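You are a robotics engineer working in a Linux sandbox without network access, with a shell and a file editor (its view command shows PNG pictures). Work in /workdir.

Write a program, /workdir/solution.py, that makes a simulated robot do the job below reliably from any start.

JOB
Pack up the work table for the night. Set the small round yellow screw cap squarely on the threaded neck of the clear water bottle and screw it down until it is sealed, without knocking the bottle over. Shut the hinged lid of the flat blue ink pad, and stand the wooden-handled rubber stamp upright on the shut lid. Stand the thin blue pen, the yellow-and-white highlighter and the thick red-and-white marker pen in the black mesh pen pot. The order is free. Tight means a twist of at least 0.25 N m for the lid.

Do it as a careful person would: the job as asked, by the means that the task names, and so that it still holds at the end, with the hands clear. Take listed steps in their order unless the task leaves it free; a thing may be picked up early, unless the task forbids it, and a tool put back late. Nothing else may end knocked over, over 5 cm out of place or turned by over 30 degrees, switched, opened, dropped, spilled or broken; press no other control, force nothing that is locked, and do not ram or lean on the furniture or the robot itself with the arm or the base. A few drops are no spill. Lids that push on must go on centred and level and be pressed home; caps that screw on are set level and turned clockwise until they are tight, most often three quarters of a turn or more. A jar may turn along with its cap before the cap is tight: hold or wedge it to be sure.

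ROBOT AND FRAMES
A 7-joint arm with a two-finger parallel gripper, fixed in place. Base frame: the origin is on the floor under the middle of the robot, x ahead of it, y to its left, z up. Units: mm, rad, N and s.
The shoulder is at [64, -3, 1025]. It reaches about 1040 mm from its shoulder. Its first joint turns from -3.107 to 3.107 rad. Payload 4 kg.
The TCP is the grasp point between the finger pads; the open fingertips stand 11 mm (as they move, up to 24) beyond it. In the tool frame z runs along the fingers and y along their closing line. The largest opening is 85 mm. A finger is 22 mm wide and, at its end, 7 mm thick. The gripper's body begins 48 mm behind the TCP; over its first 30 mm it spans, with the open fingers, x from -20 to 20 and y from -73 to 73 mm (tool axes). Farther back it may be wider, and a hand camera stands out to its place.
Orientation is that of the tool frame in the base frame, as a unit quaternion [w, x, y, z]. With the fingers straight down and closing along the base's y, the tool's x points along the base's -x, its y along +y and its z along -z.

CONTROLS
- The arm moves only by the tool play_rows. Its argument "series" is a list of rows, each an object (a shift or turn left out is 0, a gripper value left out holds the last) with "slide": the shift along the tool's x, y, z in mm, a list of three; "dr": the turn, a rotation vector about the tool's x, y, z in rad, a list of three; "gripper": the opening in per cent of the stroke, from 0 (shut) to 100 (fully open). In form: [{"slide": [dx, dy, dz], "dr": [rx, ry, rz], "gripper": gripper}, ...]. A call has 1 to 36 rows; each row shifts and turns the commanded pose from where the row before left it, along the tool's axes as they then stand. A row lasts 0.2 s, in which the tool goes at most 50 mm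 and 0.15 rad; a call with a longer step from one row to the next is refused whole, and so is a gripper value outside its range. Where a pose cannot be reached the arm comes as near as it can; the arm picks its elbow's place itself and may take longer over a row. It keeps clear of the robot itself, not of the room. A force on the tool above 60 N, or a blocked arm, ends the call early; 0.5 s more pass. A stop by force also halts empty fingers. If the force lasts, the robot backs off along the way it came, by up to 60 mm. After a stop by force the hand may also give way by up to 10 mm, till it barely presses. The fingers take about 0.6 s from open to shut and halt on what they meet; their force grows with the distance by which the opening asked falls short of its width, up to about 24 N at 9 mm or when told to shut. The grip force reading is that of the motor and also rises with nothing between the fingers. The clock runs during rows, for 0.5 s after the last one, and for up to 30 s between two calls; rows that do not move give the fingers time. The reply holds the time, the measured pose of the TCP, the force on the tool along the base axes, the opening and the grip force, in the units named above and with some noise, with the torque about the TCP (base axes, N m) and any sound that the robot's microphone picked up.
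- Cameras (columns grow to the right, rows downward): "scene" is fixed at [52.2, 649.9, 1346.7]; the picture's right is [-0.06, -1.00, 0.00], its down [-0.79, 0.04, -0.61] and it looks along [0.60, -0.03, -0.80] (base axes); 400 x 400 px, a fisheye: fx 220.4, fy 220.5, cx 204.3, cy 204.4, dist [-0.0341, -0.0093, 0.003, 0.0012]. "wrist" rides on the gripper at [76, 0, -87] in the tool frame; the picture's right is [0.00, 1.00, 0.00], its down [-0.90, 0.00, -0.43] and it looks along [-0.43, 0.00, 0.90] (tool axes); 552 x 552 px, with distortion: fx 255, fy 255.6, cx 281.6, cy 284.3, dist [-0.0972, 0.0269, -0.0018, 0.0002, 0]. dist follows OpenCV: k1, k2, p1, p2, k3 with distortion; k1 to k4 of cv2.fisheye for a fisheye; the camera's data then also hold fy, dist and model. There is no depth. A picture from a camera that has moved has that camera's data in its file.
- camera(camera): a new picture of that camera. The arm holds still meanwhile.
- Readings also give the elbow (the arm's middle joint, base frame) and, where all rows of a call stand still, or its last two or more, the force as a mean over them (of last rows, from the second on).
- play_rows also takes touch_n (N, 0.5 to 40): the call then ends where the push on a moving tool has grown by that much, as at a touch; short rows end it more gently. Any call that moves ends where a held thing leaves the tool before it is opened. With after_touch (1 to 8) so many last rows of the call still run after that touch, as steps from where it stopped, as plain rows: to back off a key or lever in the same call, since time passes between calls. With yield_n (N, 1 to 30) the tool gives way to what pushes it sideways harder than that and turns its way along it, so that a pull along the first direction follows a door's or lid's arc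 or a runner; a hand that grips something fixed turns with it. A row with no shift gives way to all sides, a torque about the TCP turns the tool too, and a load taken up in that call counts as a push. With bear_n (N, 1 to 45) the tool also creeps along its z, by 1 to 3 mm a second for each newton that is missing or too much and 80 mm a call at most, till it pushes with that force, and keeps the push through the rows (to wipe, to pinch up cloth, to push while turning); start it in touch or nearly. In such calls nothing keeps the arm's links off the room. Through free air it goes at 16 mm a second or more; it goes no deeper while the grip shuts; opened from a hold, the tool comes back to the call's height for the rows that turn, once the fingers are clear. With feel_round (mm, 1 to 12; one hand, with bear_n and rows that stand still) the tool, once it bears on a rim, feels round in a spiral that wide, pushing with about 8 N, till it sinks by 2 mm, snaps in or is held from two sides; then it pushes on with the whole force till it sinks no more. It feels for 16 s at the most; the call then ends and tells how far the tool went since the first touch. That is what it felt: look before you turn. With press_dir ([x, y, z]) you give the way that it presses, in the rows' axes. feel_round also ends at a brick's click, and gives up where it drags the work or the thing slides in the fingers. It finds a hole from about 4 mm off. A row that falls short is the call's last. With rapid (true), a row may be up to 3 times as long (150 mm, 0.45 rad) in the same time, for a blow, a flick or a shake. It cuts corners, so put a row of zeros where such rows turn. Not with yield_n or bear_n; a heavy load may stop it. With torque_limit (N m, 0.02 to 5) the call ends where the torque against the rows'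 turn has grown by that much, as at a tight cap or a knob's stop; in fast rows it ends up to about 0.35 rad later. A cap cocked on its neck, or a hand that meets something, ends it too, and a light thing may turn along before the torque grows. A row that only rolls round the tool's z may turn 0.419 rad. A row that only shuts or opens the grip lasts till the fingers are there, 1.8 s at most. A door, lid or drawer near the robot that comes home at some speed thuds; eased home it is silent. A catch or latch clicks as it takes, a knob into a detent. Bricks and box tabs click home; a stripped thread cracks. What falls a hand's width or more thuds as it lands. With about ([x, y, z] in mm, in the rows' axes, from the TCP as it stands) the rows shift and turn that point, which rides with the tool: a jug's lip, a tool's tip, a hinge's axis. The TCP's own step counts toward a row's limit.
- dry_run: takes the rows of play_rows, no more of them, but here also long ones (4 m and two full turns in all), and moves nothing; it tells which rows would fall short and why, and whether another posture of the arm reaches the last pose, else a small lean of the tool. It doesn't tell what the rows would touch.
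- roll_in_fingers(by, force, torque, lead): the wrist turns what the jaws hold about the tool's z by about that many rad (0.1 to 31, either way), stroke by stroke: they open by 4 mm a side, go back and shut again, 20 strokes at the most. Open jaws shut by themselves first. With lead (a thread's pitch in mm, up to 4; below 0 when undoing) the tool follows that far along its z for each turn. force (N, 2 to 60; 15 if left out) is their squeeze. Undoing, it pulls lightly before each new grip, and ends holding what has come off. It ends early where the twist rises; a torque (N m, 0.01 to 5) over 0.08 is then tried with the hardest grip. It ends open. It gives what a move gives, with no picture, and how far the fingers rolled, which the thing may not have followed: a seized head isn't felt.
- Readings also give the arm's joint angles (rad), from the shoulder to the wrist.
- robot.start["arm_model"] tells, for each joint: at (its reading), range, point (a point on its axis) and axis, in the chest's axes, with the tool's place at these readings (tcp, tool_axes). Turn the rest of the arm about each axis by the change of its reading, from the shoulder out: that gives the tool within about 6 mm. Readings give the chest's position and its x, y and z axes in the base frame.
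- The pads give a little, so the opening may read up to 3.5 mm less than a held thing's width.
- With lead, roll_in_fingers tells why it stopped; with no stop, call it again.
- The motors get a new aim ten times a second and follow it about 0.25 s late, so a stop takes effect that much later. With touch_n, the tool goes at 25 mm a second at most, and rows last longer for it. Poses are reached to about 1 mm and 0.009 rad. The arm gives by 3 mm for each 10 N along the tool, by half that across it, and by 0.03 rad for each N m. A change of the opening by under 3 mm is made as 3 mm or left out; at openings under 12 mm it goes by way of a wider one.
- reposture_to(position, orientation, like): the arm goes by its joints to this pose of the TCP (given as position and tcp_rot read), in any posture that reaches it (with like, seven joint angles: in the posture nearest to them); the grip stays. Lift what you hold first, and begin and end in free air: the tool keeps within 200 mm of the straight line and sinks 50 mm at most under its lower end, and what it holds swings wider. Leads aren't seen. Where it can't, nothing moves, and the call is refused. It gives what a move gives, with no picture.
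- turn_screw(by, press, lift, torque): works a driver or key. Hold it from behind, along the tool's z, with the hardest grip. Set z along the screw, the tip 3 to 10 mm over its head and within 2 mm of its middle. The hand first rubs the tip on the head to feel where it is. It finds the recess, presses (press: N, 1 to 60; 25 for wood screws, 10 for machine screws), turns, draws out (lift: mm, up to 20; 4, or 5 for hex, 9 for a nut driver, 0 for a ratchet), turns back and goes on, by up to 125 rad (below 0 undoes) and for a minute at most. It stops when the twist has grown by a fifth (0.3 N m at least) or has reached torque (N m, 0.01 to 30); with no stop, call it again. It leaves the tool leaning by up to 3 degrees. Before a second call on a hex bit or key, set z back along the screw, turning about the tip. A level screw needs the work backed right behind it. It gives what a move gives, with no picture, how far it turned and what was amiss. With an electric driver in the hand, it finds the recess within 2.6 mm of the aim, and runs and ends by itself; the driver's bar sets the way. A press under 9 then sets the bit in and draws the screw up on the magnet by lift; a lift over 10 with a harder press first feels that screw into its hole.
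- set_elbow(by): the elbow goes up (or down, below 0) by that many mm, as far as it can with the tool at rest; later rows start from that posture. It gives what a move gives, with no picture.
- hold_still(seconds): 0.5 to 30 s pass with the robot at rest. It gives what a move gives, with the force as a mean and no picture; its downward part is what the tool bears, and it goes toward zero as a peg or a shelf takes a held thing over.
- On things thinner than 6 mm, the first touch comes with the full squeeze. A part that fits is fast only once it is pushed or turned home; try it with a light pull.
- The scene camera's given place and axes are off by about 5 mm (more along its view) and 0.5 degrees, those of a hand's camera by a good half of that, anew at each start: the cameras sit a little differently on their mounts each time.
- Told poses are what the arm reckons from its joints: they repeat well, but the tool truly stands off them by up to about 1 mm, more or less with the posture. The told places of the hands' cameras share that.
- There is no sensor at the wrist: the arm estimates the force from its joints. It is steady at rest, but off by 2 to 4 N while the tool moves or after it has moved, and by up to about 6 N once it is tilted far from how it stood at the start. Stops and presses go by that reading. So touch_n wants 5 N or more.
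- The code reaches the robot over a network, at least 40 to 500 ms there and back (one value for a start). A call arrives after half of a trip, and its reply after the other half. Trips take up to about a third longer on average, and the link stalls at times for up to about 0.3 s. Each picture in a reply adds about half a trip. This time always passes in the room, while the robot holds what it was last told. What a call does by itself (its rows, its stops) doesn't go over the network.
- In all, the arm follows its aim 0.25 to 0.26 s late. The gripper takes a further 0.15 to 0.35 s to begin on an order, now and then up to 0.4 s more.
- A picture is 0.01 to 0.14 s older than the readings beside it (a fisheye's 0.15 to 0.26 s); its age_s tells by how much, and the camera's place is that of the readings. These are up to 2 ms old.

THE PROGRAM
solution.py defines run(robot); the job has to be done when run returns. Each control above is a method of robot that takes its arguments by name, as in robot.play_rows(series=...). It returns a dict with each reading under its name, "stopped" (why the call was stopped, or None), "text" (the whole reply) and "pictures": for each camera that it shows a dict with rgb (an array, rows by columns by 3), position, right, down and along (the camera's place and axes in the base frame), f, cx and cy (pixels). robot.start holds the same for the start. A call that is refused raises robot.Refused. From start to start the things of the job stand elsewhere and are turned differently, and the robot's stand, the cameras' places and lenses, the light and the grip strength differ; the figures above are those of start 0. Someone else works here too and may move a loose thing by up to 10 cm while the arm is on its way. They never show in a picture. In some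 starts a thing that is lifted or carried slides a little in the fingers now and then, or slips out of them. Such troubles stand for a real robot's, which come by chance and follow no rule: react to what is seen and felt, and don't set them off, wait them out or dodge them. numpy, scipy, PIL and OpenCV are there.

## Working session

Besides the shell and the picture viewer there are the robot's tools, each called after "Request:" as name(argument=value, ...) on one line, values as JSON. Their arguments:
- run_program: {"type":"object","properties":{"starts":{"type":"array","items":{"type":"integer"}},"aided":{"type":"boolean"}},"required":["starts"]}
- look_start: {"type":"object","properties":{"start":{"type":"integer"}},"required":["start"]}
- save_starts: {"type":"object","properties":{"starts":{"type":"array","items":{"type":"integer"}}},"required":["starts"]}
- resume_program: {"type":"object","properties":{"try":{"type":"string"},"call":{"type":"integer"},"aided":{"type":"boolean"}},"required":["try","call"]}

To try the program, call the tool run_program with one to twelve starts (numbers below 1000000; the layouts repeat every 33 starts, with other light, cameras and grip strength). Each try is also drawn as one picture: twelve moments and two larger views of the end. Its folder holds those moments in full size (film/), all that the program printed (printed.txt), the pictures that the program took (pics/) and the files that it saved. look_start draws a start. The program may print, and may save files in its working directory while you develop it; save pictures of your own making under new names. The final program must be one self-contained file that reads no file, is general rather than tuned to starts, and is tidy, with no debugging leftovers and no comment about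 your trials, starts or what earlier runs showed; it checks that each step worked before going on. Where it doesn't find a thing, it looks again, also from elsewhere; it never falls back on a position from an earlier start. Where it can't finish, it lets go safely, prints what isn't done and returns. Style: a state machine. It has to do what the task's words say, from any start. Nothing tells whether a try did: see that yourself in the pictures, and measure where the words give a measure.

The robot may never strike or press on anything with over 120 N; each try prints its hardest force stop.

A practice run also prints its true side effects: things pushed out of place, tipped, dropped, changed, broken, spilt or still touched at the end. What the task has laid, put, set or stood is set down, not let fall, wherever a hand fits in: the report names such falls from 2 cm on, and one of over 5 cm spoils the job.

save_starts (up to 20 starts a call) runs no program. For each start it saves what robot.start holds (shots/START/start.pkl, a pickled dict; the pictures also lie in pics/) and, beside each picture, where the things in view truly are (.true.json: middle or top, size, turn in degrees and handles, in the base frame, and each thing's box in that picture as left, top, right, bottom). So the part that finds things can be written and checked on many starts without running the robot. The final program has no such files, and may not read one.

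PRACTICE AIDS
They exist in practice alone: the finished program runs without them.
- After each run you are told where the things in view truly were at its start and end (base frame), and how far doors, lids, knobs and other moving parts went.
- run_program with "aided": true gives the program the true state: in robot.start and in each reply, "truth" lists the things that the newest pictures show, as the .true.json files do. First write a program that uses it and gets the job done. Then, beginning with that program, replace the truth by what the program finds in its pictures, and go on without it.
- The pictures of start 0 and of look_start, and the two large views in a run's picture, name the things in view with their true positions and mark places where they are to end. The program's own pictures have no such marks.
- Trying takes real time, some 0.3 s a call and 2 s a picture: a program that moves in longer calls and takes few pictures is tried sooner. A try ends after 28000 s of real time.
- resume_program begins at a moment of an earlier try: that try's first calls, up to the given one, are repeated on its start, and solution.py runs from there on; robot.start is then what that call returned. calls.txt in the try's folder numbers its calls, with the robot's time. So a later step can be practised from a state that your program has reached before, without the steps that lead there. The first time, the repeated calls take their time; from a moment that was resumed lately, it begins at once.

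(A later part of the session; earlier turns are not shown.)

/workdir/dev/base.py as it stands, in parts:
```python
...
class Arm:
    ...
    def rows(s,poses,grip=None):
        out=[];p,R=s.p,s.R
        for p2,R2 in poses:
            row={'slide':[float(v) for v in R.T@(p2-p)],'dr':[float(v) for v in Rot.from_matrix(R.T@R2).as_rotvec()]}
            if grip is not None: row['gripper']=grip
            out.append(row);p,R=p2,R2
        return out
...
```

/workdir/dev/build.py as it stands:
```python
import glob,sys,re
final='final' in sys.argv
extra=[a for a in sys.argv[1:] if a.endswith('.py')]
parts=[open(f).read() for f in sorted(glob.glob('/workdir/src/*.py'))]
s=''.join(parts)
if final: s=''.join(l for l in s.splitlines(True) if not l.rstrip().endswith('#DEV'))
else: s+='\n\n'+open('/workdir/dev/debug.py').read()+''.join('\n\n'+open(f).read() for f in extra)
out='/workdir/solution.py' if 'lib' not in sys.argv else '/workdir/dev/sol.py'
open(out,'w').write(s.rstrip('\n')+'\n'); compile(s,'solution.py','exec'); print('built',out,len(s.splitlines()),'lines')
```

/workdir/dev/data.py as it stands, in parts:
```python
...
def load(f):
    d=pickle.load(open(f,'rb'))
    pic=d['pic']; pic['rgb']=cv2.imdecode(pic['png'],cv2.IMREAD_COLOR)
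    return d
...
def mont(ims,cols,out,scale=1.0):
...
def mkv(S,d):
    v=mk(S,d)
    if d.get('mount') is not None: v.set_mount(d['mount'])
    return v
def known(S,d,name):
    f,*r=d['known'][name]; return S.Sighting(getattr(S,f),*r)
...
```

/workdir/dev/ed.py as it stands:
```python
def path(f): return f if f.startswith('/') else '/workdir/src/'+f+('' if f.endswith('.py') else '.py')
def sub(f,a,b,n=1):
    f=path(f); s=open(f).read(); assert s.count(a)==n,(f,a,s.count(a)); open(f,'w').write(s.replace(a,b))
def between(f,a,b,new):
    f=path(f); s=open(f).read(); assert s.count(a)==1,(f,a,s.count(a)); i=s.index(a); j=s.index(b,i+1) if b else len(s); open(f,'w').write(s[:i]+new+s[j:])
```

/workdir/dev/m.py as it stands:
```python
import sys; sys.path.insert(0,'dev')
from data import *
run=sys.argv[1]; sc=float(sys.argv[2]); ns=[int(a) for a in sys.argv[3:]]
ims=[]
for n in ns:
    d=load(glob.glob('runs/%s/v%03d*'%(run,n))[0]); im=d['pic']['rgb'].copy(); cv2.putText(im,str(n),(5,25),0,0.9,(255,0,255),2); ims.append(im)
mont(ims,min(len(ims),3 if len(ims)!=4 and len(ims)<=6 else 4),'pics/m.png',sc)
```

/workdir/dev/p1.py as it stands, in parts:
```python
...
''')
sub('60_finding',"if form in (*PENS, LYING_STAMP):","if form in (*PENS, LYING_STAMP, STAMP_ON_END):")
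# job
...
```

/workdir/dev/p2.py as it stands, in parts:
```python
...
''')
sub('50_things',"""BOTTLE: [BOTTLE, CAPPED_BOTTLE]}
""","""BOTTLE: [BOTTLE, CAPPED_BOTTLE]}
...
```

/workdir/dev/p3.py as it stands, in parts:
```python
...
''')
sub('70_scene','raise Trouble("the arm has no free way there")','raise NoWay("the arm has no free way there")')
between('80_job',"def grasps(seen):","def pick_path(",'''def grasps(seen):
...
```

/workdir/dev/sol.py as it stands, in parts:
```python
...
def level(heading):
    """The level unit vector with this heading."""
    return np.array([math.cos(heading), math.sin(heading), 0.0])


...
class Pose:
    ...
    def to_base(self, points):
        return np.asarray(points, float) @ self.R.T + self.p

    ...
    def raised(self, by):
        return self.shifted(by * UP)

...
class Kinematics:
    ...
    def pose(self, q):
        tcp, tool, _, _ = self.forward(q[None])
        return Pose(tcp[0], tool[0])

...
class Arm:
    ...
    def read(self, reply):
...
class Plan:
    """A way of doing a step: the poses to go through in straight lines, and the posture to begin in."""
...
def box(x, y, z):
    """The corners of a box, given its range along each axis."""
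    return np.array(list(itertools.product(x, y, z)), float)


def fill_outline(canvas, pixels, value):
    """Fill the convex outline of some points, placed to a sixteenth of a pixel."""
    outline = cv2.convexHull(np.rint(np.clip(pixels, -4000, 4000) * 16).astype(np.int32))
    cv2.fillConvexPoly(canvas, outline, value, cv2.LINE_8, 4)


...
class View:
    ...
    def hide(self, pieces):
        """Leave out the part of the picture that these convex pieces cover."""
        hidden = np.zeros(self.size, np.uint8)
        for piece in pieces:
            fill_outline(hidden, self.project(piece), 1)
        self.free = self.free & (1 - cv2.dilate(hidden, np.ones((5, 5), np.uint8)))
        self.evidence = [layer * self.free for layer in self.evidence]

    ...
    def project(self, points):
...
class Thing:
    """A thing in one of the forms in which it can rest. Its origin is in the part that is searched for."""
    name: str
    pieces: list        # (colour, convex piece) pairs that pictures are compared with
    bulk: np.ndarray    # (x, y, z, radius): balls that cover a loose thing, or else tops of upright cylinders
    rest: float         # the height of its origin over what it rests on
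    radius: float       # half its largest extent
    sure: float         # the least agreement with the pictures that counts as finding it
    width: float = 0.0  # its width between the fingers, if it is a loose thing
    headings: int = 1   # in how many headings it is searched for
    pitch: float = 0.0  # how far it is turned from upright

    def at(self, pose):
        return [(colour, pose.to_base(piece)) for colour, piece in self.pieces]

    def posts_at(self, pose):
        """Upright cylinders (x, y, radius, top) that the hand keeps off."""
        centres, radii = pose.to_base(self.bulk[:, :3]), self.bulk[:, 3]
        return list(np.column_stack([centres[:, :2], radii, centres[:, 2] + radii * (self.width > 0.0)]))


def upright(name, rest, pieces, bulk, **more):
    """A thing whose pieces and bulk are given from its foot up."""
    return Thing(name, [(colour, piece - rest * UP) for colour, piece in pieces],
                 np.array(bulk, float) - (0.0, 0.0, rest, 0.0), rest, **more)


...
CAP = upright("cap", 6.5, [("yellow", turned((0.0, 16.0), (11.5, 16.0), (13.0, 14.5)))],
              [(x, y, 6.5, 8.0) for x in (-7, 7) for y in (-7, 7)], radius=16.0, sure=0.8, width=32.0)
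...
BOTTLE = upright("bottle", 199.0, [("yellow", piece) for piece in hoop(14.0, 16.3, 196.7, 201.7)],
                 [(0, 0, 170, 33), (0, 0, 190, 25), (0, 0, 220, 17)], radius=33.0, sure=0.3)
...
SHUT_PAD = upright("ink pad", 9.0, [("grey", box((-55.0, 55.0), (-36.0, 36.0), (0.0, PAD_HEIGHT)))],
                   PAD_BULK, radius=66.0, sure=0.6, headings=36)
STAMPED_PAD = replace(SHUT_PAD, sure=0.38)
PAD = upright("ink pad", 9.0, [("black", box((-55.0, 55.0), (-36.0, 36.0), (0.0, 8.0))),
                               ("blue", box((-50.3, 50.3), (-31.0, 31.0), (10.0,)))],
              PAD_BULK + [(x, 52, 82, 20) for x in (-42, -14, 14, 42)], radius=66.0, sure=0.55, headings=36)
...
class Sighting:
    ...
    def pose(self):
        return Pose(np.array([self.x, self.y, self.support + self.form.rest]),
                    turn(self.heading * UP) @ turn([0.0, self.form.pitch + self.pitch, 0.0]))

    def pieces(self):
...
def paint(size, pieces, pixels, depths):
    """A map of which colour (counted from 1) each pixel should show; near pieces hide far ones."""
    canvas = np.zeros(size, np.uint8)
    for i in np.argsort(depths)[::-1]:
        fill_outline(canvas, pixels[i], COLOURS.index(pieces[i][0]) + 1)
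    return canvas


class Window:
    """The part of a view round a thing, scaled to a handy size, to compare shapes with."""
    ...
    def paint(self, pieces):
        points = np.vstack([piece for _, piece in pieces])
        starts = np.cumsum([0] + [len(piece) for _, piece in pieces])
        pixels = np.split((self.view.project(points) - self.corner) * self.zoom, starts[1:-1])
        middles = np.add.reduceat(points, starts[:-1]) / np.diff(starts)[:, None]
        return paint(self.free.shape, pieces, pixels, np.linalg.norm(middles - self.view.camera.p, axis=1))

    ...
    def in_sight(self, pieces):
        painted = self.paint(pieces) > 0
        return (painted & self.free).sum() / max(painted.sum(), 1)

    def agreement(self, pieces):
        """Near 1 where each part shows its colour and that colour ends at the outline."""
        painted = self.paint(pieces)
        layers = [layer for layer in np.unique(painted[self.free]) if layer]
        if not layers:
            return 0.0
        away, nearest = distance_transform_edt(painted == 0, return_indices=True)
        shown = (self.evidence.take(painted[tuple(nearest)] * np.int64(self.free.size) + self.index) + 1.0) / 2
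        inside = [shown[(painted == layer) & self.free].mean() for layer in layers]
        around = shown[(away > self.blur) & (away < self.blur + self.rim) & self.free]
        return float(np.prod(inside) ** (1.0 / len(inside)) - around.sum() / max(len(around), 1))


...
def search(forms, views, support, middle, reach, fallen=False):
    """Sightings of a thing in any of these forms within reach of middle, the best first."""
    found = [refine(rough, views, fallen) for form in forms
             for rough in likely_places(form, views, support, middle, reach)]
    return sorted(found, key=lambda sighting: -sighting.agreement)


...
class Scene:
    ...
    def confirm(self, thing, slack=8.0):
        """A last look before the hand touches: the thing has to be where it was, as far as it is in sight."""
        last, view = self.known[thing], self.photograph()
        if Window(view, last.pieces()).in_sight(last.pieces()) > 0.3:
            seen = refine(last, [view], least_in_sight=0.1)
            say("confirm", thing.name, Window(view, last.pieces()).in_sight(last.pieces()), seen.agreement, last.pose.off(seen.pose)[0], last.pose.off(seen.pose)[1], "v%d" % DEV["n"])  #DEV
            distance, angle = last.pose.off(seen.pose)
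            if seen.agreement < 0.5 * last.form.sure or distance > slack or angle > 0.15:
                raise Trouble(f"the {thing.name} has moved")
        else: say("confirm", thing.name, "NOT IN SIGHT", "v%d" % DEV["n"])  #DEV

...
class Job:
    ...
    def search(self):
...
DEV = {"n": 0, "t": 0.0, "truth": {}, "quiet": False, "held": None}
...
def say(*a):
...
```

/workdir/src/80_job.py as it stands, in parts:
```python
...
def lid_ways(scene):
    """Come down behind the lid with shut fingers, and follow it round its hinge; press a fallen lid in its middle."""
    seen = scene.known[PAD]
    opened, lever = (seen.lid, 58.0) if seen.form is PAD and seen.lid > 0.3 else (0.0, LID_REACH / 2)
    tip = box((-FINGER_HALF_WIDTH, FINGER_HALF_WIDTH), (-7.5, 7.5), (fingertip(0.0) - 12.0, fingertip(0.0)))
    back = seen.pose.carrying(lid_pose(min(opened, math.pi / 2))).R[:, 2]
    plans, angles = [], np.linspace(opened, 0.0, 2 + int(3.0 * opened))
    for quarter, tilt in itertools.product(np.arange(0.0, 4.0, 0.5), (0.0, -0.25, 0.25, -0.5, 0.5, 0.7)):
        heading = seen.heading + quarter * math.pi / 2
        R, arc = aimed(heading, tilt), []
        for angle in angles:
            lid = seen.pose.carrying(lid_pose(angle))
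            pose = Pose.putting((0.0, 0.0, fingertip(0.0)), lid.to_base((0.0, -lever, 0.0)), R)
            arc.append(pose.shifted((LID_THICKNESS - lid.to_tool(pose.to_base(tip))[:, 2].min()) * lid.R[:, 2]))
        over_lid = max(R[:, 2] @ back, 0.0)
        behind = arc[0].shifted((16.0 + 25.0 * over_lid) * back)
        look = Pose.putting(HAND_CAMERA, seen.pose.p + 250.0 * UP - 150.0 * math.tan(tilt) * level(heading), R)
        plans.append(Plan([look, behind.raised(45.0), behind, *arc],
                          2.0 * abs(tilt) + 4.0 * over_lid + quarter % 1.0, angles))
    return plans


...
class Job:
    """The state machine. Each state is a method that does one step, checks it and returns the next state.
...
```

View /workdir/pics/m.png

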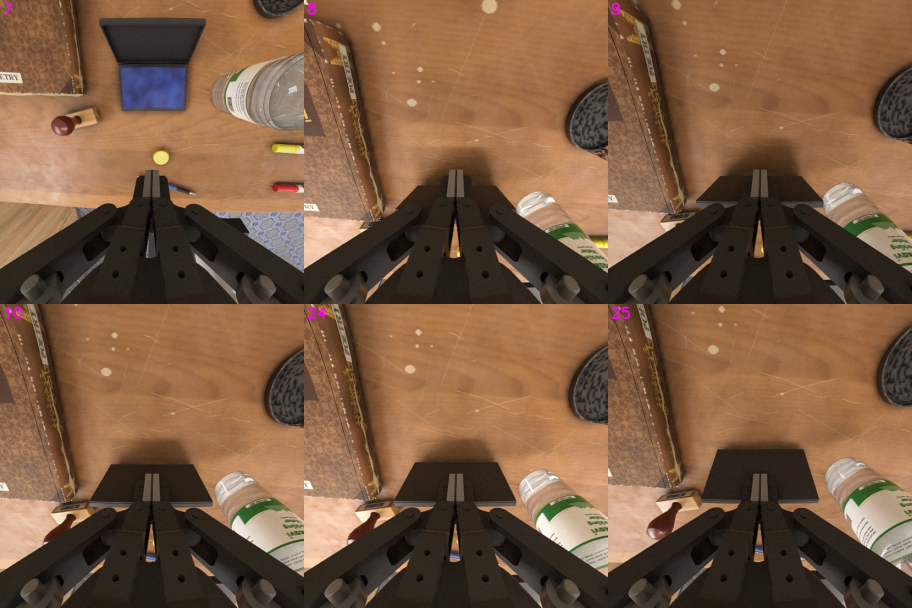

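```bash
cd /workdir && cat > /tmp/ed3.py <<'EOF'
import sys; sys.path.insert(0,'dev')
from ed import *
sub('50_things',"""PAD = upright("ink pad", 9.0, [("black", box((-55.0, 55.0), (-36.0, 36.0), (0.0, 8.0))),
                               ("blue", box((-50.3, 50.3), (-31.0, 31.0), (10.0,)))],""",
"""PAD = upright("ink pad", 9.0, [("blue", box((-50.3, 50.3), (-31.0, 31.0), (10.0,))),
                               ("black", box((-55.0, 55.0), (-36.0, 36.0), (0.0, 8.0)))],""")
sub('50_things',"# (colour, convex piece) pairs that pictures are compared with","# (colour, convex piece) pairs that pictures are compared with; the main colour comes first")
sub('60_finding',"""    def agreement(self, pieces):""","""    def main_colour_in_sight(self, pieces):
        \"\"\"The share of the main colour that neither the hand nor the thing's other pieces hide.\"\"\"
        main = [piece for piece in pieces if piece[0] == pieces[0][0]]
        whole = self.paint(main)
        return np.sum((whole > 0) & (self.paint(pieces) == whole) & self.free) / max(np.sum(whole > 0), 1)

    def agreement(self, pieces):""")
sub('70_scene',"if Window(view, last.pieces()).in_sight(last.pieces()) > 0.3:","if Window(view, last.pieces()).main_colour_in_sight(last.pieces()) > 0.3:")
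sub('70_scene','say("confirm", thing.name, Window(view, last.pieces()).in_sight(last.pieces())','say("confirm", thing.name, Window(view, last.pieces()).main_colour_in_sight(last.pieces())')
sub('80_job',"""        plans.append(Plan([look, behind.raised(45.0), behind, *arc],
                          2.0 * abs(tilt) + 4.0 * over_lid + quarter % 1.0, angles))
""","""        cost = 2.0 * abs(tilt) + 4.0 * over_lid + quarter % 1.0 + 1.2 * max(level(heading) @ back, 0.0)
        plans.append(Plan([look, behind.raised(45.0), behind, *arc], cost, angles))
""")
EOF
python3 /tmp/ed3.py && python3 dev/build.py lib && grep -n "pieces\[" src/*.py; cat dev/data.py; sed -n 1,40p dev/t_all.py
```

```text
built /workdir/dev/sol.py 2156 lines
src/60_finding.py:30:        fill_outline(canvas, pixels[i], COLOURS.index(pieces[i][0]) + 1)
src/60_finding.py:69:        main = [piece for piece in pieces if piece[0] == pieces[0][0]]
src/70_scene.py:339:        layers = {pen: COLOURS.index(pen.pieces[0][0]) for pen in PENS}
import pickle,glob,cv2,numpy as np,os,json
def load(f):
    d=pickle.load(open(f,'rb'))
    pic=d['pic']; pic['rgb']=cv2.imdecode(pic['png'],cv2.IMREAD_COLOR)
    return d
def views(run):
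    return [load(f) for f in sorted(glob.glob(run+'/v*.pkl'))]
def mont(ims,cols,out,scale=1.0):
    ims=[cv2.resize(i,None,fx=scale,fy=scale,interpolation=cv2.INTER_AREA if scale<1 else cv2.INTER_CUBIC) if scale!=1 else i for i in ims]
    h=max(i.shape[0] for i in ims); w=max(i.shape[1] for i in ims)
    rows=(len(ims)+cols-1)//cols
    M=np.zeros((rows*h,cols*w,3),np.uint8)
    for k,i in enumerate(ims):
        if i.ndim==2: i=np.dstack([i]*3)
        M[k//cols*h:k//cols*h+i.shape[0],k%cols*w:k%cols*w+i.shape[1]]=i
    cv2.imwrite(out,M[...,::-1])
def mk(S,d):
    v=S.View(d['pic'],S.Pose(d['p'],d['R']),d['width']); v.d=d; return v
def mkv(S,d):
    v=mk(S,d)
    if d.get('mount') is not None: v.set_mount(d['mount'])
    return v
def known(S,d,name):
    f,*r=d['known'][name]; return S.Sighting(getattr(S,f),*r)
def scene_from(S,d,start):
    class R: pass
    r=R(); r.start=pickle.load(open('shots/%d/start.pkl'%(start%33),'rb')); r.Refused=Exception
    j=S.Job(r); sc=j.scene
    sc.mount=d['mount']; sc.planner.table=d['table']; sc.arm.q=d['q']; sc.arm.pose=sc.arm.aim=S.Pose(d['p'],d['R']); sc.arm.width=d['width']
    names={t.name:t for t in (S.BOTTLE,S.POT,*S.TASKS)}
    sc.known={names[n]:known(S,d,n) for n in d['known']}
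    sc.planner.fence=max([820.]+[k.x+145 for k in sc.known.values()])
    return j
import sys; sys.path.insert(0,'dev')
import pickle, json, time, math, glob, numpy as np
import sol as S
from dataclasses import replace
S.DEV["quiet"]=True
def layout(n):
    T={}
    for f in glob.glob('shots/%d/pics/*.true.json'%n):
        T.update({t['name']:t for t in json.load(open(f))['things']})
    for run in sorted(glob.glob('runs/*_start*')):
        if int(run.split('start')[1])%33==n:
            for g in sorted(glob.glob(run+'/v00[1-6]_*.pkl')):
                for k,t in pickle.load(open(g,'rb')).get('truth',{}).items(): T.setdefault(k,t)
    if 'ink pad' not in T: print(n,'no pad'); T['ink pad']={'centre':[450,600,786],'yaw':0}
    return T
def job_for(n):
    class R: pass
    r=R(); r.start=pickle.load(open('shots/%d/start.pkl'%n,'rb')); r.Refused=Exception
    j=S.Job(r); sc=j.scene; sc.planner.table=780.; T=layout(n)
    def put(form,name,off=0.,h=0.,**k):
        if name not in T: return
        c=np.array(T[name]['centre'],float); s=S.Sighting(form,c[0],c[1],780.,h,**k)
        c=c-off*s.pose.R[:,2]; sc.known[form]=replace(s,x=c[0],y=c[1])
    put(S.BOTTLE,'water bottle'); put(S.POT,'pen pot'); put(S.STAMP,'rubber stamp'); put(S.CAP,'lid')
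    if S.CAP not in sc.known and 'marker pen' in T:
        m=T['marker pen']['centre']; sc.known[S.CAP]=S.Sighting(S.CAP,m[0]+69,m[1]+351,780.)
    put(S.PAD,'ink pad',h=math.radians(T['ink pad']['yaw']),lid=1.92)
    put(S.MARKER,'marker pen',-7.5,-math.pi/2); put(S.HIGHLIGHTER,'highlighter',-6.8,-math.pi/2)
    put(S.THIN_PEN,'pen',0,math.radians(T['pen']['yaw']+180) if 'pen' in T else 0)
    sc.planner.fence=max([820.]+[k.x+145 for k in sc.known.values()])
    sc.free_places=[s.pose.p for t,s in sc.known.items() if t.width]
    def take(q,pose): sc.arm.q=q; sc.arm.pose=sc.arm.aim=pose; j.hops+=1; return True
    sc.arm.take_posture=take; j.hops=0
    return j
def step(j,name,ways,without,out):
    sc=j.scene; t=time.process_time(); j.hops=0
    try: plan=sc.go(ways(),without)
    except S.Trouble: out.append('%s FAIL'%name); return None
    q=sc.arm.q[None]
    for p in plan.poses: q,_=sc.planner.kinematics.solve(p.p[None],p.R[None],q,6)
```

```bash
cd /workdir && cat > dev/t_conf.py <<'EOF'
import sys,re; sys.path.insert(0,'dev')
from data import *
import sol as S, collections
S.DEV["quiet"]=True
res=collections.defaultdict(list)
for run in sorted(glob.glob('runs/047_*')+glob.glob('runs/055_start40')+glob.glob('runs/044_*')):
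    for l in open(run+'/log.txt'):
        m=re.search(r'confirm (ink pad|pen pot|stamp|cap|marker pen|highlighter|thin pen) (.*)v(\d+)',l)
        if not m: continue
        d=load(glob.glob('%s/v%03d*'%(run,int(m[3])))[0]); v=mkv(S,d); k=known(S,d,m[1]); w=S.Window(v,k.pieces())
        res[d['known'][m[1]][0]].append((w.in_sight(k.pieces()),w.main_colour_in_sight(k.pieces())))
for k,r in res.items():
    r=np.array(r); print(k,len(r),'old>.3',(r[:,0]>.3).sum(),'new>.3',(r[:,1]>.3).sum(),[tuple(x) for x in r[(r[:,0]>.3)!=(r[:,1]>.3)].round(2).tolist()], 'min new', np.sort(r[:,1])[:6].round(2))
EOF
python3 dev/t_conf.py
```

```text
PAD 32 old>.3 21 new>.3 15 [(0.53, 0.0), (0.52, 0.0), (0.53, 0.0), (0.55, 0.0), (0.57, 0.0), (0.69, 0.0)] min new [0. 0. 0. 0. 0. 0.]
STAMP 20 old>.3 20 new>.3 20 [] min new [1. 1. 1. 1. 1. 1.]
SHUT_PAD 20 old>.3 19 new>.3 19 [] min new [0.28 0.8  0.81 0.81 0.82 0.83]
MARKER 20 old>.3 20 new>.3 20 [] min new [0.91 0.91 0.91 0.91 0.91 0.91]
POT 59 old>.3 59 new>.3 59 [] min new [0.79 0.8  0.88 0.91 0.92 0.94]
HIGHLIGHTER 21 old>.3 21 new>.3 21 [] min new [0.92 0.92 0.92 0.92 0.92 0.92]
THIN_PEN 38 old>.3 38 new>.3 38 [] min new [0.93 0.93 0.98 0.99 0.99 0.99]
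CAP 22 old>.3 22 new>.3 22 [] min new [1. 1. 1. 1. 1. 1.]
LYING_STAMP 1 old>.3 1 new>.3 1 [] min new [1.]
```

```bash
cd /workdir && cat > /tmp/t.py <<'EOF'
import sys,re; sys.path.insert(0,'dev')
from data import *
import sol as S, collections
S.DEV["quiet"]=True
r=[];fs=sorted(glob.glob('runs/047_*/v*stand_pen*'))
for f in fs:
    d=load(f); v=mkv(S,d); k=known(S,d,'pen pot'); w=S.Window(v,k.pieces()); r.append(w.main_colour_in_sight(k.pieces()))
print(np.round(r,2)); print(fs[:3])
mont([load(f)['pic']['rgb'] for f in fs[:8]],4,'pics/m.png',0.45)
EOF
python3 /tmp/t.py
```

```text
[0.09 0.09 0.13 0.06 0.09 0.1  0.09 0.09 0.09 0.09 0.09 0.09 0.09 0.09
 0.1  0.09 0.09 0.11 0.09 0.09 0.1  0.09 0.09 0.08 0.09 0.09 0.1  0.09
 0.09 0.11 0.09 0.1  0.1  0.04 0.1  0.09]
['runs/047_start14/v021_stand_pen.pkl', 'runs/047_start14/v036_stand_pen.pkl', 'runs/047_start14/v044_stand_pen.pkl']
```

View /workdir/pics/m.png

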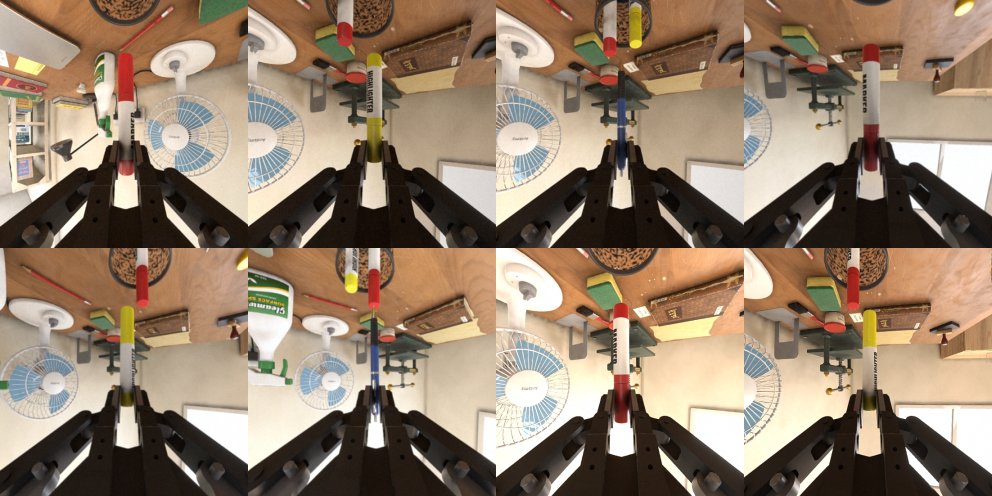

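```bash
cd /workdir && cat > dev/e17.py <<'EOF'
DEV["tasks"]=["ink pad","stamp","marker pen","cap"]
_pick = Job.pick
def pick(self):
    done = DEV.setdefault("nudged", set())
    if self.task not in done:
        done.add(self.task); return self.nudge
    if self.task is CAP: self.done.add(CAP); self.forms[BOTTLE] = BOTTLE; return None
    return _pick(self)
Job.pick = pick
EOF
python3 dev/build.py dev/e17.py
```

```text
built /workdir/solution.py 2167 lines
```

Request:
run_program(starts=[40,49], aided=true)

```text
start 40: the program ran to its end; ended at 323 s after 137 calls; force stops 0; side effects: none; picture: runs/056_start40/film.png
truly, at the start (base frame, mm): water bottle middle [584.0, 95.0, 886.0], turned 90.0 degrees; ink pad lid middle [636.0, 223.0, 822.0], turned to 110.0 degrees (shut 0.0, open 180.0); rubber stamp middle [528.0, 349.0, 817.0], turned 105.0 degrees; ink pad middle [582.0, 221.0, 786.0], turned -87.0 degrees; pen middle [388.0, 180.0, 785.0], turned -109.0 degrees; pen pot middle [727.0, 54.0, 829.0], turned 164.0 degrees; highlighter middle [490.0, -97.0, 788.0], turned 0.0 degrees; marker pen middle [391.0, -151.0, 789.0], turned 0.0 degrees
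truly, at the end (base frame, mm): water bottle middle [584.0, 95.0, 886.0], turned 90.0 degrees; ink pad lid middle [582.0, 221.0, 794.0], turned to -0.0 degrees (shut 0.0, open 180.0); rubber stamp middle [582.0, 221.0, 833.0], turned 144.0 degrees; ink pad middle [582.0, 221.0, 786.0], turned -87.0 degrees; pen middle [388.0, 180.0, 785.0], turned -109.0 degrees; pen pot middle [727.0, 54.0, 829.0], turned 164.0 degrees; highlighter middle [490.0, -97.0, 788.0], turned 0.0 degrees; marker pen middle [731.0, 71.0, 843.0], turned 53.0 degrees; lid middle [467.0, 219.0, 786.0], turned -89.0 degrees; left table drawer middle [498.0, 495.0, 657.0], slid to 0.0 (shut 0.0, open 330.0); poetry book cover middle [680.0, 416.0, 811.0], turned to -0.0 degrees (shut 0.0, open 180.0); book middle [680.0, 412.0, 795.0], turned -90.0 degrees; highlighter cap middle [491.0, -50.0, 788.0], turned 0.0 degrees; middle table drawer middle [498.0, -25.0, 657.0], slid to 0.0 (shut 0.0, open 330.0); marker pen cap middle [731.0, 71.0, 896.0], turned 53.0 degrees
truly, parts that move: ink pad lid turns from 0 (shut) to 180 (open) degrees: 110 at the start, -0 to 110 on the way, -0 at the end; poetry book cover turns from 0 (shut) to 180 (open) degrees: -0 at the start, -0 to -0 on the way, -0 at the end; spray bottle trigger turns from 0 (shut) to 20 (open) degrees: -0 at the start, -0 to -0 on the way, -0 at the end; left table drawer slides from 0 (shut) to 330 (open) mm: 0 at the start, 0 to 0 on the way, 0 at the end; middle table drawer slides from 0 (shut) to 330 (open) mm: 0 at the start, 0 to 0 on the way, 0 at the end; kitchen scale tare button slides from 0 (shut) to 2 (open) mm: -0 at the start, -0 to -0 on the way, -0 at the end; desk fan vanes turns from 0 (shut) to 180 (open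) degrees: -0 at the start, -0 to -0 on the way, -0 at the end; desk fan speed dial turns from 0 (shut) to 120 (open) degrees: 0 at the start, 0 to 0 on the way, 0 at the end
Trouble with standing the stamp on the pad: the fingers do not get down beside it.

start 49: the program ran to its end; ended at 347 s after 161 calls; force stops 0; side effects: none; picture: runs/056_start49/film.png
truly, at the start (base frame, mm): water bottle middle [551.0, 269.0, 886.0], turned -18.0 degrees; ink pad lid middle [401.0, 358.0, 822.0], turned to 110.0 degrees (shut 0.0, open 180.0); rubber stamp middle [512.0, 356.0, 817.0], turned 84.0 degrees; ink pad middle [373.0, 404.0, 786.0], turned -148.0 degrees; pen middle [453.0, -188.0, 785.0], turned 97.0 degrees; pen pot middle [616.0, 86.0, 829.0], turned 89.0 degrees; highlighter middle [490.0, -47.0, 788.0], turned 0.0 degrees; marker pen middle [391.0, -101.0, 789.0], turned 0.0 degrees
truly, at the end (base frame, mm): water bottle middle [551.0, 269.0, 886.0], turned -18.0 degrees; ink pad lid middle [373.0, 404.0, 794.0], turned to -0.0 degrees (shut 0.0, open 180.0); rubber stamp middle [373.0, 405.0, 833.0], turned 64.0 degrees; ink pad middle [373.0, 404.0, 786.0], turned -148.0 degrees; pen middle [453.0, -188.0, 785.0], turned 97.0 degrees; pen pot middle [616.0, 86.0, 829.0], turned 89.0 degrees; highlighter middle [490.0, -47.0, 788.0], turned 0.0 degrees; marker pen middle [619.0, 103.0, 843.0], turned 55.0 degrees; lid middle [441.0, 264.0, 786.0], turned -89.0 degrees; highlighter cap middle [491.0, 0.0, 788.0], turned 0.0 degrees; left table drawer middle [498.0, 545.0, 657.0], slid to 0.0 (shut 0.0, open 330.0); poetry book cover middle [680.0, 466.0, 811.0], turned to -0.0 degrees (shut 0.0, open 180.0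); book middle [680.0, 462.0, 795.0], turned -90.0 degrees; middle table drawer middle [498.0, 25.0, 657.0], slid to 0.0 (shut 0.0, open 330.0)
truly, parts that move: ink pad lid turns from 0 (shut) to 180 (open) degrees: 110 at the start, -0 to 110 on the way, -0 at the end; poetry book cover turns from 0 (shut) to 180 (open) degrees: -0 at the start, -0 to -0 on the way, -0 at the end; desk fan vanes turns from 0 (shut) to 180 (open) degrees: -0 at the start, -0 to -0 on the way, -0 at the end; spray bottle trigger turns from 0 (shut) to 20 (open) degrees: -0 at the start, -0 to -0 on the way, -0 at the end; left table drawer slides from 0 (shut) to 330 (open) mm: 0 at the start, 0 to 0 on the way, 0 at the end; middle table drawer slides from 0 (shut) to 330 (open) mm: 0 at the start, 0 to 0 on the way, 0 at the end; right table drawer slides from 0 (shut) to 330 (open) mm: 0 at the start, 0 to 0 on the way, 0 at the end; history book cover turns from 0 (shut) to 180 (open) degrees: -0 at the start, -0 to -0 on the way, -0 at the end
Trouble with shutting the ink pad: the lid is not shut.
Trouble with standing the stamp on the pad: the fingers do not get down beside it.
```

```bash
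cd /workdir && for d in runs/056_*; do echo "-- $d"; sed -n '/== shut_lid/,$p' $d/log.txt | grep -i "confirm ink\|trouble\|moved\|pressed\|== nudge\|== pick\|find \(STAMP\|CAP\|MARKER\|LYING\)" | cut -c1-150; done
```

```text
-- runs/056_start40
[58] confirm ink pad 0.97 0.94 0.97 0.00 v8
[60] confirm ink pad 0.93 0.93 1.19 0.00 v9
[63] confirm ink pad 0.86 0.81 1.31 0.01 v10
[65] confirm ink pad 0.51 0.79 0.68 0.00 v11
[78] lid pressed [-3.3,-6.6,17.4] 13.59 True
[82] == pick stamp
[82] == nudge stamp
[94] TROUBLE the fingers do not get down beside it
[103] find STAMP 0.95/0.28 [527.5,348.3]   {'LYING_STAMP': 0.74, 'STAMP_ON_END': 0.77} err -0.5,-0.7,1.3 tilt 0 v14 
[109] find STAMP 0.95/0.00 [527.2,348.4]   {'LYING_STAMP': 0.6, 'STAMP_ON_END': 0.71} err -0.8,-0.6,1.3 tilt 0 v16 
[109] == pick stamp
[116] find STAMP 0.92/0.00 [526.9,348.4]    err -1.1,-0.6,1.3 tilt 0 v17 
[138] confirm ink pad 0.46 0.87 1.34 0.02 v21
[154] find STAMPED_PAD 0.65/0.00 [581.1,220.6] 272   err -0.9,-0.4 v23 
[154] find STAMP 0.94/0.00 [580.6,220.3]  z15.5 p0.00  err -1.4,-0.7,0.8 tilt 0 v23 
[154] == pick marker pen
[154] == nudge marker pen
[181] MOVED marker pen [391.0, -151.0, 789.0] -> [403.0, -148.0, 789.0] 0.00 5.00 90
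[194] find MARKER 0.87/0.00 [401.,-140.5] 274   err -1.4,1.0,1.3 tilt 90 v25 
[202] find MARKER 0.88/0.00 [401.,-140.4] 275   err -1.3,1.2,1.3 tilt 90 v27 
[202] == pick marker pen
[210] find MARKER 0.89/0.00 [401.,-140.4] 275   err -1.3,1.1,1.3 tilt 90 v28 
[268] == pick cap
[268] == nudge cap
[294] MOVED lid [460.0, 200.0, 786.0] -> [467.0, 219.0, 786.0] -90.00 -89.00 0
[306] find CAP 0.99/0.19 [466.6,217.6]   {'CAP_ON_EDGE': 0.81} err -0.4,-1.4,0.6 tilt 0 v37 
[322] find CAP 0.99/0.00 [466.3,217.4]   {'CAP_ON_EDGE': 0.81} err -0.7,-1.6,0.6 tilt 0 v39 
[322] == pick cap
-- runs/056_start49
[55] confirm ink pad 1.00 0.67 0.75 0.01 v8
[57] confirm ink pad 1.00 0.71 0.62 0.00 v9
[59] confirm ink pad 0.95 0.68 0.45 0.00 v10
[61] confirm ink pad 0.58 0.63 0.61 0.01 v11
[72] lid pressed [-3.7,-3.4,17.] 13.55 True
[76] TROUBLE the lid is not shut
[78] refused [0.95,0.16,-0.05,1.59,0.07,1.2,-0.31] [1.69,0.31,0.,1.74,0.63,1.25,-1.94] [184.5,404.,1027.1] it found no way there; nothing moved
[82] refused [1.61,-0.06,-0.02,1.59,0.41,1.22,-1.12] [1.69,0.31,0.,1.74,0.63,1.25,-1.94] [184.5,404.,1027.1] it found no way there; nothing moved
[101] confirm ink pad NOT IN SIGHT v18
[106] lid pressed [-2.9,-2.8,17.6] 13.64 False
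[108] lid pressed [-6.5,-7.9,38.8] 13.32 False
[112] == pick stamp
[112] == nudge stamp
[130] TROUBLE the fingers do not get down beside it
[140] find STAMP 0.83/0.00 [510.4,354.9]   {'LYING_STAMP': 0.61, 'STAMP_ON_END': 0.67} err -0.6,-0.1,1.7 tilt 0 v21 
[156] find STAMP 0.88/0.00 [510.,355.]   {'STAMP_ON_END': 0.72, 'LYING_STAMP': 0.68} err -1.0,-0.0,1.7 tilt 0 v23 
[156] == pick stamp
[169] find STAMP 0.88/0.00 [510.8,354.1]    err -0.2,-0.9,1.7 tilt 0 v24 
[183] confirm ink pad 0.65 0.61 1.02 0.00 v28
[198] find STAMPED_PAD 0.46/0.00 [372.4,404.3] 32   err -0.6,0.3 v30 
[198] find STAMP 0.88/0.00 [372.4,404.4]  z15.5 p0.00  err -0.6,-0.6,1.2 tilt 0 v30 
[198] == pick marker pen
[198] == nudge marker pen
[221] MOVED marker pen [391.0, -101.0, 789.0] -> [393.0, -76.0, 789.0] 0.00 0.00 90
[224] refused [-0.43,0.38,0.02,2.06,-0.01,0.71,0.45] [-0.5,-0.18,0.,1.93,-0.16,1.27,0.89] [322.9,-89.,1080.8] it found no way there; nothing moved
[227] refused [-0.56,0.1,0.07,1.53,-0.22,1.,0.76] [-0.5,-0.18,0.,1.93,-0.16,1.27,0.89] [322.9,-89.,1080.8] it found no way there; nothing moved
[236] find MARKER 0.88/0.00 [391.7,-68.] 269   err -1.5,0.5,1.7 tilt 90 v32 
[244] find MARKER 0.87/0.00 [391.9,-67.9] 269   err -1.3,0.6,1.7 tilt 90 v34 
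[244] == pick marker pen
[264] find MARKER 0.88/0.00 [391.4,-66.8] 269   err -1.8,1.7,1.7 tilt 90 v35 
[308] == pick cap
[308] == nudge cap
[337] MOVED lid [460.0, 250.0, 786.0] -> [441.0, 264.0, 786.0] -90.00 -89.00 0
[341] find CAP 0.98/0.54 [439.5,264.8]   {'CAP_ON_EDGE': 0.74} err -1.5,0.8,0.7 tilt 0 v44 
[347] find CAP 1.00/0.00 [439.2,264.5]   {'CAP_ON_EDGE': 0.76} err -1.8,0.5,0.7 tilt 0 v46 
[347] == pick cap
```

```bash
cd /workdir && sed -n '/lid pressed/,/== pick stamp/p' runs/056_start49/log.txt | grep -v "go \|refused" | cut -c1-190 | head -24; python3 dev/m.py 056_start49 0.6 11 12 13 15 19 30
```

```text
[72] lid pressed [-3.7,-3.4,17.] 13.55 True
[76] find SHUT_PAD 0.60/0.00 [371.9,404.2] 31   err -1.1,0.2 v12 LOW
[76] TROUBLE the lid is not shut
[76] == recover ink pad
[76] == choose ink pad
[76] == search ink pad
[86] find SHUT_PAD 0.85/0.00 [372.3,404.5] 32  {'PAD': 0.72} err -0.7,0.5 v14 
[92] inspect ('PAD', 0.69, 18751, 0.0, 0.0) ('PAD', 0.69, 18728, 0.0, 0.0) ('PAD', 0.69, 18714, 0.0, 0.0) ('PAD', 0.68, 18686, 0.0, 0.0)
[92] find PAD 0.69/0.00 [371.2,404.1] 212  {'SHUT_PAD': 0.87} err -1.8,0.1 v16 
[92] == choose ink pad
[92] == shut_lid ink pad
[96] find PAD 0.66/0.74 [371.5,405.5] 212   err -1.5,1.5 v17 
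[101] confirm ink pad NOT IN SIGHT v18
[106] lid pressed [-2.9,-2.8,17.6] 13.64 False
[108] lid pressed [-6.5,-7.9,38.8] 13.32 False
[112] find SHUT_PAD 0.72/0.00 [372.2,404.4] 32   err -0.8,0.4 v19 
[112] == finish_task ink pad
[112] == choose ink pad
[112] == pick stamp
```

View /workdir/pics/m.png

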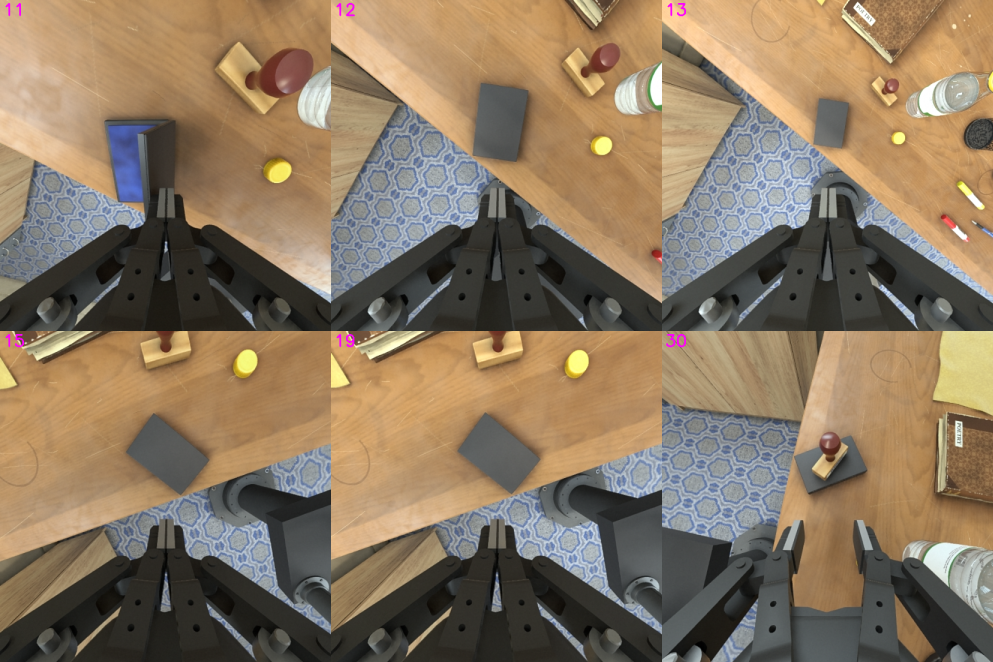

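```bash
cd /workdir && cat > dev/t_cast.py <<'EOF'
import sys,re; sys.path.insert(0,'dev')
from data import *
import sol as S
S.DEV["quiet"]=True
seen=set(); rows=[]
for run in sorted(glob.glob('runs/04[3-8]_*')+glob.glob('runs/05[56]_*')):
    n=int(run.split('start')[1])
    if n in seen or not os.path.exists(run+'/log.txt'): continue
    m=re.search(r'find SHUT_PAD (\d\.\d+).* v(\d+)',open(run+'/log.txt').read())
    if not m: continue
    seen.add(n)
    d=load(glob.glob('%s/v%03d*'%(run,int(m[2])))[0]); v=mkv(S,d); k=known(S,d,'ink pad')
    r,g,b=np.moveaxis(np.log(v.rgb.astype(np.float32)+8),2,0); w,c=r-g,b-g; t=w+.83*c
    wood=(w>.2)&(abs(t)<.1)&(v.free>0); lg=np.median(g[wood])
    M=np.zeros(v.size,np.uint8); S.fill_outline(M,v.project(k.pose.to_base(S.box((-45,45),(-28,28),(6.5,)))),1); M=M>0
    rows.append((float(m[1]),n,np.median(w[wood]),np.median(c[wood]),np.exp(lg),np.median(w[M]),np.median(c[M]),np.median(g[M])-lg,np.std((w-c)[M])))
print('agr start woodwarm woodcool woodg | lidwarm lidcool light sd')
for r in sorted(rows)[:9]+sorted(rows)[-2:]: print('%.2f %3d %.2f %.2f %3.0f | %.2f %.2f %.2f %.3f'%r)
A=np.array(rows); print(len(A)); print(A.min(0).round(2)); print(A.max(0).round(2)); print('corr',np.corrcoef(A[:,2]-A[:,3],A[:,5]-A[:,6])[0,1], np.polyfit(A[:,2]-A[:,3],A[:,5]-A[:,6],1))
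print(np.sort(A[:,5]-A[:,6]).round(2))
EOF
python3 dev/build.py lib; python3 dev/t_cast.py; cat runs/04[3-8]_*/log.txt runs/05[56]*/log.txt | grep "find " | grep -v "NONE" | awk '{split($4,a,"/"); print $3, a[1], ($NF=="LOW")}' | python3 -c "
import sys,collections,numpy as np
d=collections.defaultdict(list)
for l in sys.stdin:
    k,a,low=l.split(); d[k].append(float(a))
for k,a in d.items(): print(k,len(a),np.percentile(a,[0,2,5,10,50]).round(2))"
```

```text
built /workdir/dev/sol.py 2156 lines
agr start woodwarm woodcool woodg | lidwarm lidcool light sd
0.60  49 0.25 -0.38 147 | -0.02 -0.01 -0.43 0.013
0.76   3 0.34 -0.42 151 | 0.09 -0.06 -0.26 0.020
0.83  28 0.32 -0.40 151 | 0.06 -0.03 -0.45 0.016
0.88   9 0.30 -0.35 155 | 0.05 -0.01 -0.45 0.021
0.90  25 0.31 -0.39 145 | 0.05 -0.03 -0.48 0.022
0.91   4 0.31 -0.38 152 | 0.06 -0.02 -0.46 0.010
0.91  19 0.33 -0.37 136 | 0.08 -0.02 -0.39 0.012
0.94  29 0.34 -0.39 159 | 0.09 -0.04 -0.36 0.025
0.95  14 0.33 -0.38 139 | 0.08 -0.04 -0.38 0.021
0.97  47 0.31 -0.35 134 | 0.06 0.00 -0.40 0.016
0.98  23 0.34 -0.39 141 | 0.10 -0.04 -0.36 0.014
39
[ 6.00e-01  2.00e+00  2.50e-01 -4.20e-01  1.21e+02 -2.00e-02 -6.00e-02
 -4.80e-01  1.00e-02]
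[ 9.80e-01  1.01e+02  3.50e-01 -3.40e-01  1.65e+02  1.00e-01  0.00e+00
 -2.60e-01  3.00e-02]
corr 0.9344871796751636 [ 0.97112442 -0.57649187]
[-0.01  0.04  0.04  0.04  0.05  0.05  0.05  0.05  0.05  0.06  0.06  0.06
  0.07  0.07  0.08  0.08  0.08  0.08  0.09  0.09  0.1   0.1   0.1   0.1
  0.1   0.11  0.11  0.12  0.12  0.12  0.13  0.13  0.13  0.14  0.14  0.14
  0.15  0.15  0.15]
BOTTLE 83 [0.46 0.47 0.48 0.49 0.66]
POT 330 [0.   0.44 0.49 0.52 0.65]
PAD 94 [0.56 0.65 0.73 0.77 0.9 ]
STAMP 154 [0.55 0.82 0.84 0.87 0.92]
MARKER 132 [0.76 0.79 0.82 0.83 0.88]
HIGHLIGHTER 98 [0.   0.74 0.79 0.81 0.89]
THIN_PEN 176 [0.11 0.55 0.66 0.7  0.78]
CAP 104 [0.89 0.93 0.95 0.96 0.99]
SHUT_PAD 133 [0.29 0.44 0.52 0.53 0.94]
STAMPED_PAD 66 [0.46 0.54 0.55 0.6  0.68]
OPEN_CAP 8 [0.95 0.96 0.96 0.98 0.99]
CAP_ON_EDGE 4 [0.78 0.79 0.81 0.84 0.98]
CAPPED_BOTTLE 145 [0.88 0.9  0.92 0.93 0.97]
LYING_STAMP 14 [0.9  0.91 0.92 0.93 0.94]
STAMP_ON_END 1 [0.71 0.71 0.71 0.71 0.71]
FILLED_POT 2 [0.6  0.6  0.6  0.61 0.65]
```

```bash
cd /workdir && sed -n 1,75p src/40_camera.py; cat > dev/t_cast2.py <<'EOF'
import sys,re; sys.path.insert(0,'dev')
from data import *
import sol as S
S.DEV["quiet"]=True
for run in ['runs/056_start49','runs/043_start3','runs/047_start14','runs/044_start28']:
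    out=[]
    for f in sorted(glob.glob(run+'/v*'))[:46:2]:
        d=load(f); v=mkv(S,d)
        r,g,b=np.moveaxis(np.log(v.rgb.astype(np.float32)+8),2,0); w,c=r-g,b-g; t=w+.83*c
        wood=(w>.15)&(abs(t)<.15)&(v.free>0)
        out.append('%d/%d'%(100*np.median(w[wood]),-100*np.median(c[wood])))
    print(run,' '.join(out))
EOF
python3 dev/t_cast2.py
```

```text
# ---------------------------------------------------------------------------- the hand camera

def box(x, y, z):
    """The corners of a box, given its range along each axis."""
    return np.array(list(itertools.product(x, y, z)), float)


def fill_outline(canvas, pixels, value):
    """Fill the convex outline of some points, placed to a sixteenth of a pixel."""
    outline = cv2.convexHull(np.rint(np.clip(pixels, -4000, 4000) * 16).astype(np.int32))
    cv2.fillConvexPoly(canvas, outline, value, cv2.LINE_8, 4)


def sample(picture, pixels):
    """The values of a picture at these pixels; zero outside it."""
    u, v = (pixels[..., i].astype(np.float32).reshape(-1, pixels.shape[-2]) for i in (0, 1))
    return cv2.remap(picture, u, v, cv2.INTER_LINEAR).reshape(pixels.shape[:-1] + picture.shape[2:])


def hand_outline(width):
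    """Convex pieces, in tool axes, that cover what the camera sees of its own hand."""
    tip, half = fingertip(width), width / 2
    pad = box((-12.0, 12.0), (half - 1.0, half + 9.0), (tip - 40.0, tip + 1.5))
    link = np.vstack([box((-15.0, 15.0), (half + 3.0, half + 20.0), (tip - 36.0,)),
                      box((-20.0, 20.0), (half / 2 + 5.0, 76.0), (-52.0, -62.0))])
    knuckle = np.vstack([box((-21.0, 21.0), (half + 2.0, half + 14.0), (tip - 38.0,)),
                         box((-21.0, 21.0), (2.0, 40.0), (-70.0,))])
    body = np.vstack([box((-21.0, 21.0), (-42.0, 42.0), (-47.0,)), box((-40.0, 42.0), (-76.0, 76.0), (-88.0,))])
    return [body] + [piece * (1, side, 1) for piece in (pad, link, knuckle) for side in (-1, 1)]


class View:
    """A picture of the hand camera with its lens and its place."""

    def __init__(self, picture, tool, width):
        self.rgb = np.asarray(picture["rgb"])
        self.size = self.rgb.shape[:2]
        self.tool = tool
        self.told = self.camera = Pose(np.array(picture["position"], float),
                                       Rotation.from_matrix(np.column_stack(
                                           [picture[axis] for axis in ("right", "down", "along")])).as_matrix())
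        self.focal = np.array([picture["f"], picture.get("fy", picture["f"])])
        self.centre = np.array([picture["cx"], picture["cy"]])
        self.dist = np.array(picture.get("dist", np.zeros(5)), float)
        self.free = np.ones(self.size, np.uint8)
        self.evidence = []
        self.hide([tool.to_base(piece) for piece in hand_outline(width)])
        self.evidence = colour_evidence(self)

    def hide(self, pieces):
        """Leave out the part of the picture that these convex pieces cover."""
        hidden = np.zeros(self.size, np.uint8)
        for piece in pieces:
            fill_outline(hidden, self.project(piece), 1)
        self.free = self.free & (1 - cv2.dilate(hidden, np.ones((5, 5), np.uint8)))
        self.evidence = [layer * self.free for layer in self.evidence]

    def set_mount(self, mount):
        """Correct the told place by the mount's error: a turn and a shift in the camera's axes."""
        self.camera = Pose(self.told.to_base(mount[3:]), self.told.R @ turn(mount[:3]))

    def project(self, points):
        local = self.camera.to_tool(points)
        depth = np.maximum(local[..., 2], 0.5 * np.hypot(local[..., 0], local[..., 1]) + 1e-6)
        x, y = local[..., 0] / depth, local[..., 1] / depth
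        k1, k2, p1, p2, k3 = self.dist
        r2 = x * x + y * y
        scale = 1.0 + r2 * (k1 + r2 * (k2 + r2 * k3)) + 2.0 * (p1 * y + p2 * x)
        return np.stack([x * scale + p2 * r2, y * scale + p1 * r2], -1) * self.focal + self.centre

    def sights(self, pixels):
        """The directions of pixels, in the camera's axes."""
        plain = ((pixels - self.centre) / self.focal).reshape(-1, 1, 2).astype(float)
        flat = cv2.undistortPointsIter(plain, np.eye(3), self.dist, None, None, (cv2.TERM_CRITERIA_COUNT, 12, 0))
        return np.concatenate([flat, np.ones((len(flat), 1, 1))], 2).reshape(pixels.shape[:-1] + (3,))
runs/056_start49 25/37 24/36 25/37 23/34 23/33 22/33 24/36 24/37 23/36 24/37 23/34 24/36 23/35 24/37 24/36 24/36 24/35 25/36 25/36 25/34 24/36 24/35 24/36
runs/043_start3 33/40 32/39 32/38 33/39 33/41 32/37 33/40 33/41 34/39 35/39 28/30 32/38 32/37 32/36 33/37 33/38 32/38 34/40 34/40 28/30 32/38 32/37 32/37
runs/047_start14 34/40 33/38 33/39 31/36 32/37 32/37 32/36 32/36 33/38 34/38 35/40 34/38 33/38 33/37 34/40 32/36 33/37 32/37 31/33 34/40 34/40 32/37 31/34
runs/044_start28 33/39 32/39 33/39 30/35 32/39 32/37 32/41 32/39 33/38 33/38 34/40 33/38 31/36 32/36 33/40 33/38 30/34 32/38 32/38 31/37 32/40 33/39 32/38
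```

Request:
save_starts(starts=[200,201,202,203,204,205,206,207,208,209,210,211,212,213,214,215,216,217,218,219])

```text
shots/200: start.pkl, pics/000_scene.true.json, pics/000_wrist.true.json
shots/201: start.pkl, pics/000_scene.true.json, pics/000_wrist.true.json
shots/202: start.pkl, pics/000_scene.true.json, pics/000_wrist.true.json
shots/203: start.pkl, pics/000_scene.true.json, pics/000_wrist.true.json
shots/204: start.pkl, pics/000_scene.true.json, pics/000_wrist.true.json
shots/205: start.pkl, pics/000_scene.true.json, pics/000_wrist.true.json
shots/206: start.pkl, pics/000_scene.true.json, pics/000_wrist.true.json
shots/207: start.pkl, pics/000_scene.true.json, pics/000_wrist.true.json
shots/208: start.pkl, pics/000_scene.true.json, pics/000_wrist.true.json
shots/209: start.pkl, pics/000_scene.true.json, pics/000_wrist.true.json
shots/210: start.pkl, pics/000_scene.true.json, pics/000_wrist.true.json
shots/211: start.pkl, pics/000_scene.true.json, pics/000_wrist.true.json
shots/212: start.pkl, pics/000_scene.true.json, pics/000_wrist.true.json
shots/213: start.pkl, pics/000_scene.true.json, pics/000_wrist.true.json
shots/214: start.pkl, pics/000_scene.true.json, pics/000_wrist.true.json
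shots/215: start.pkl, pics/000_scene.true.json, pics/000_wrist.true.json
shots/216: start.pkl, pics/000_scene.true.json, pics/000_wrist.true.json
shots/217: start.pkl, pics/000_scene.true.json, pics/000_wrist.true.json
shots/218: start.pkl, pics/000_scene.true.json, pics/000_wrist.true.json
shots/219: start.pkl, pics/000_scene.true.json, pics/000_wrist.true.json
```

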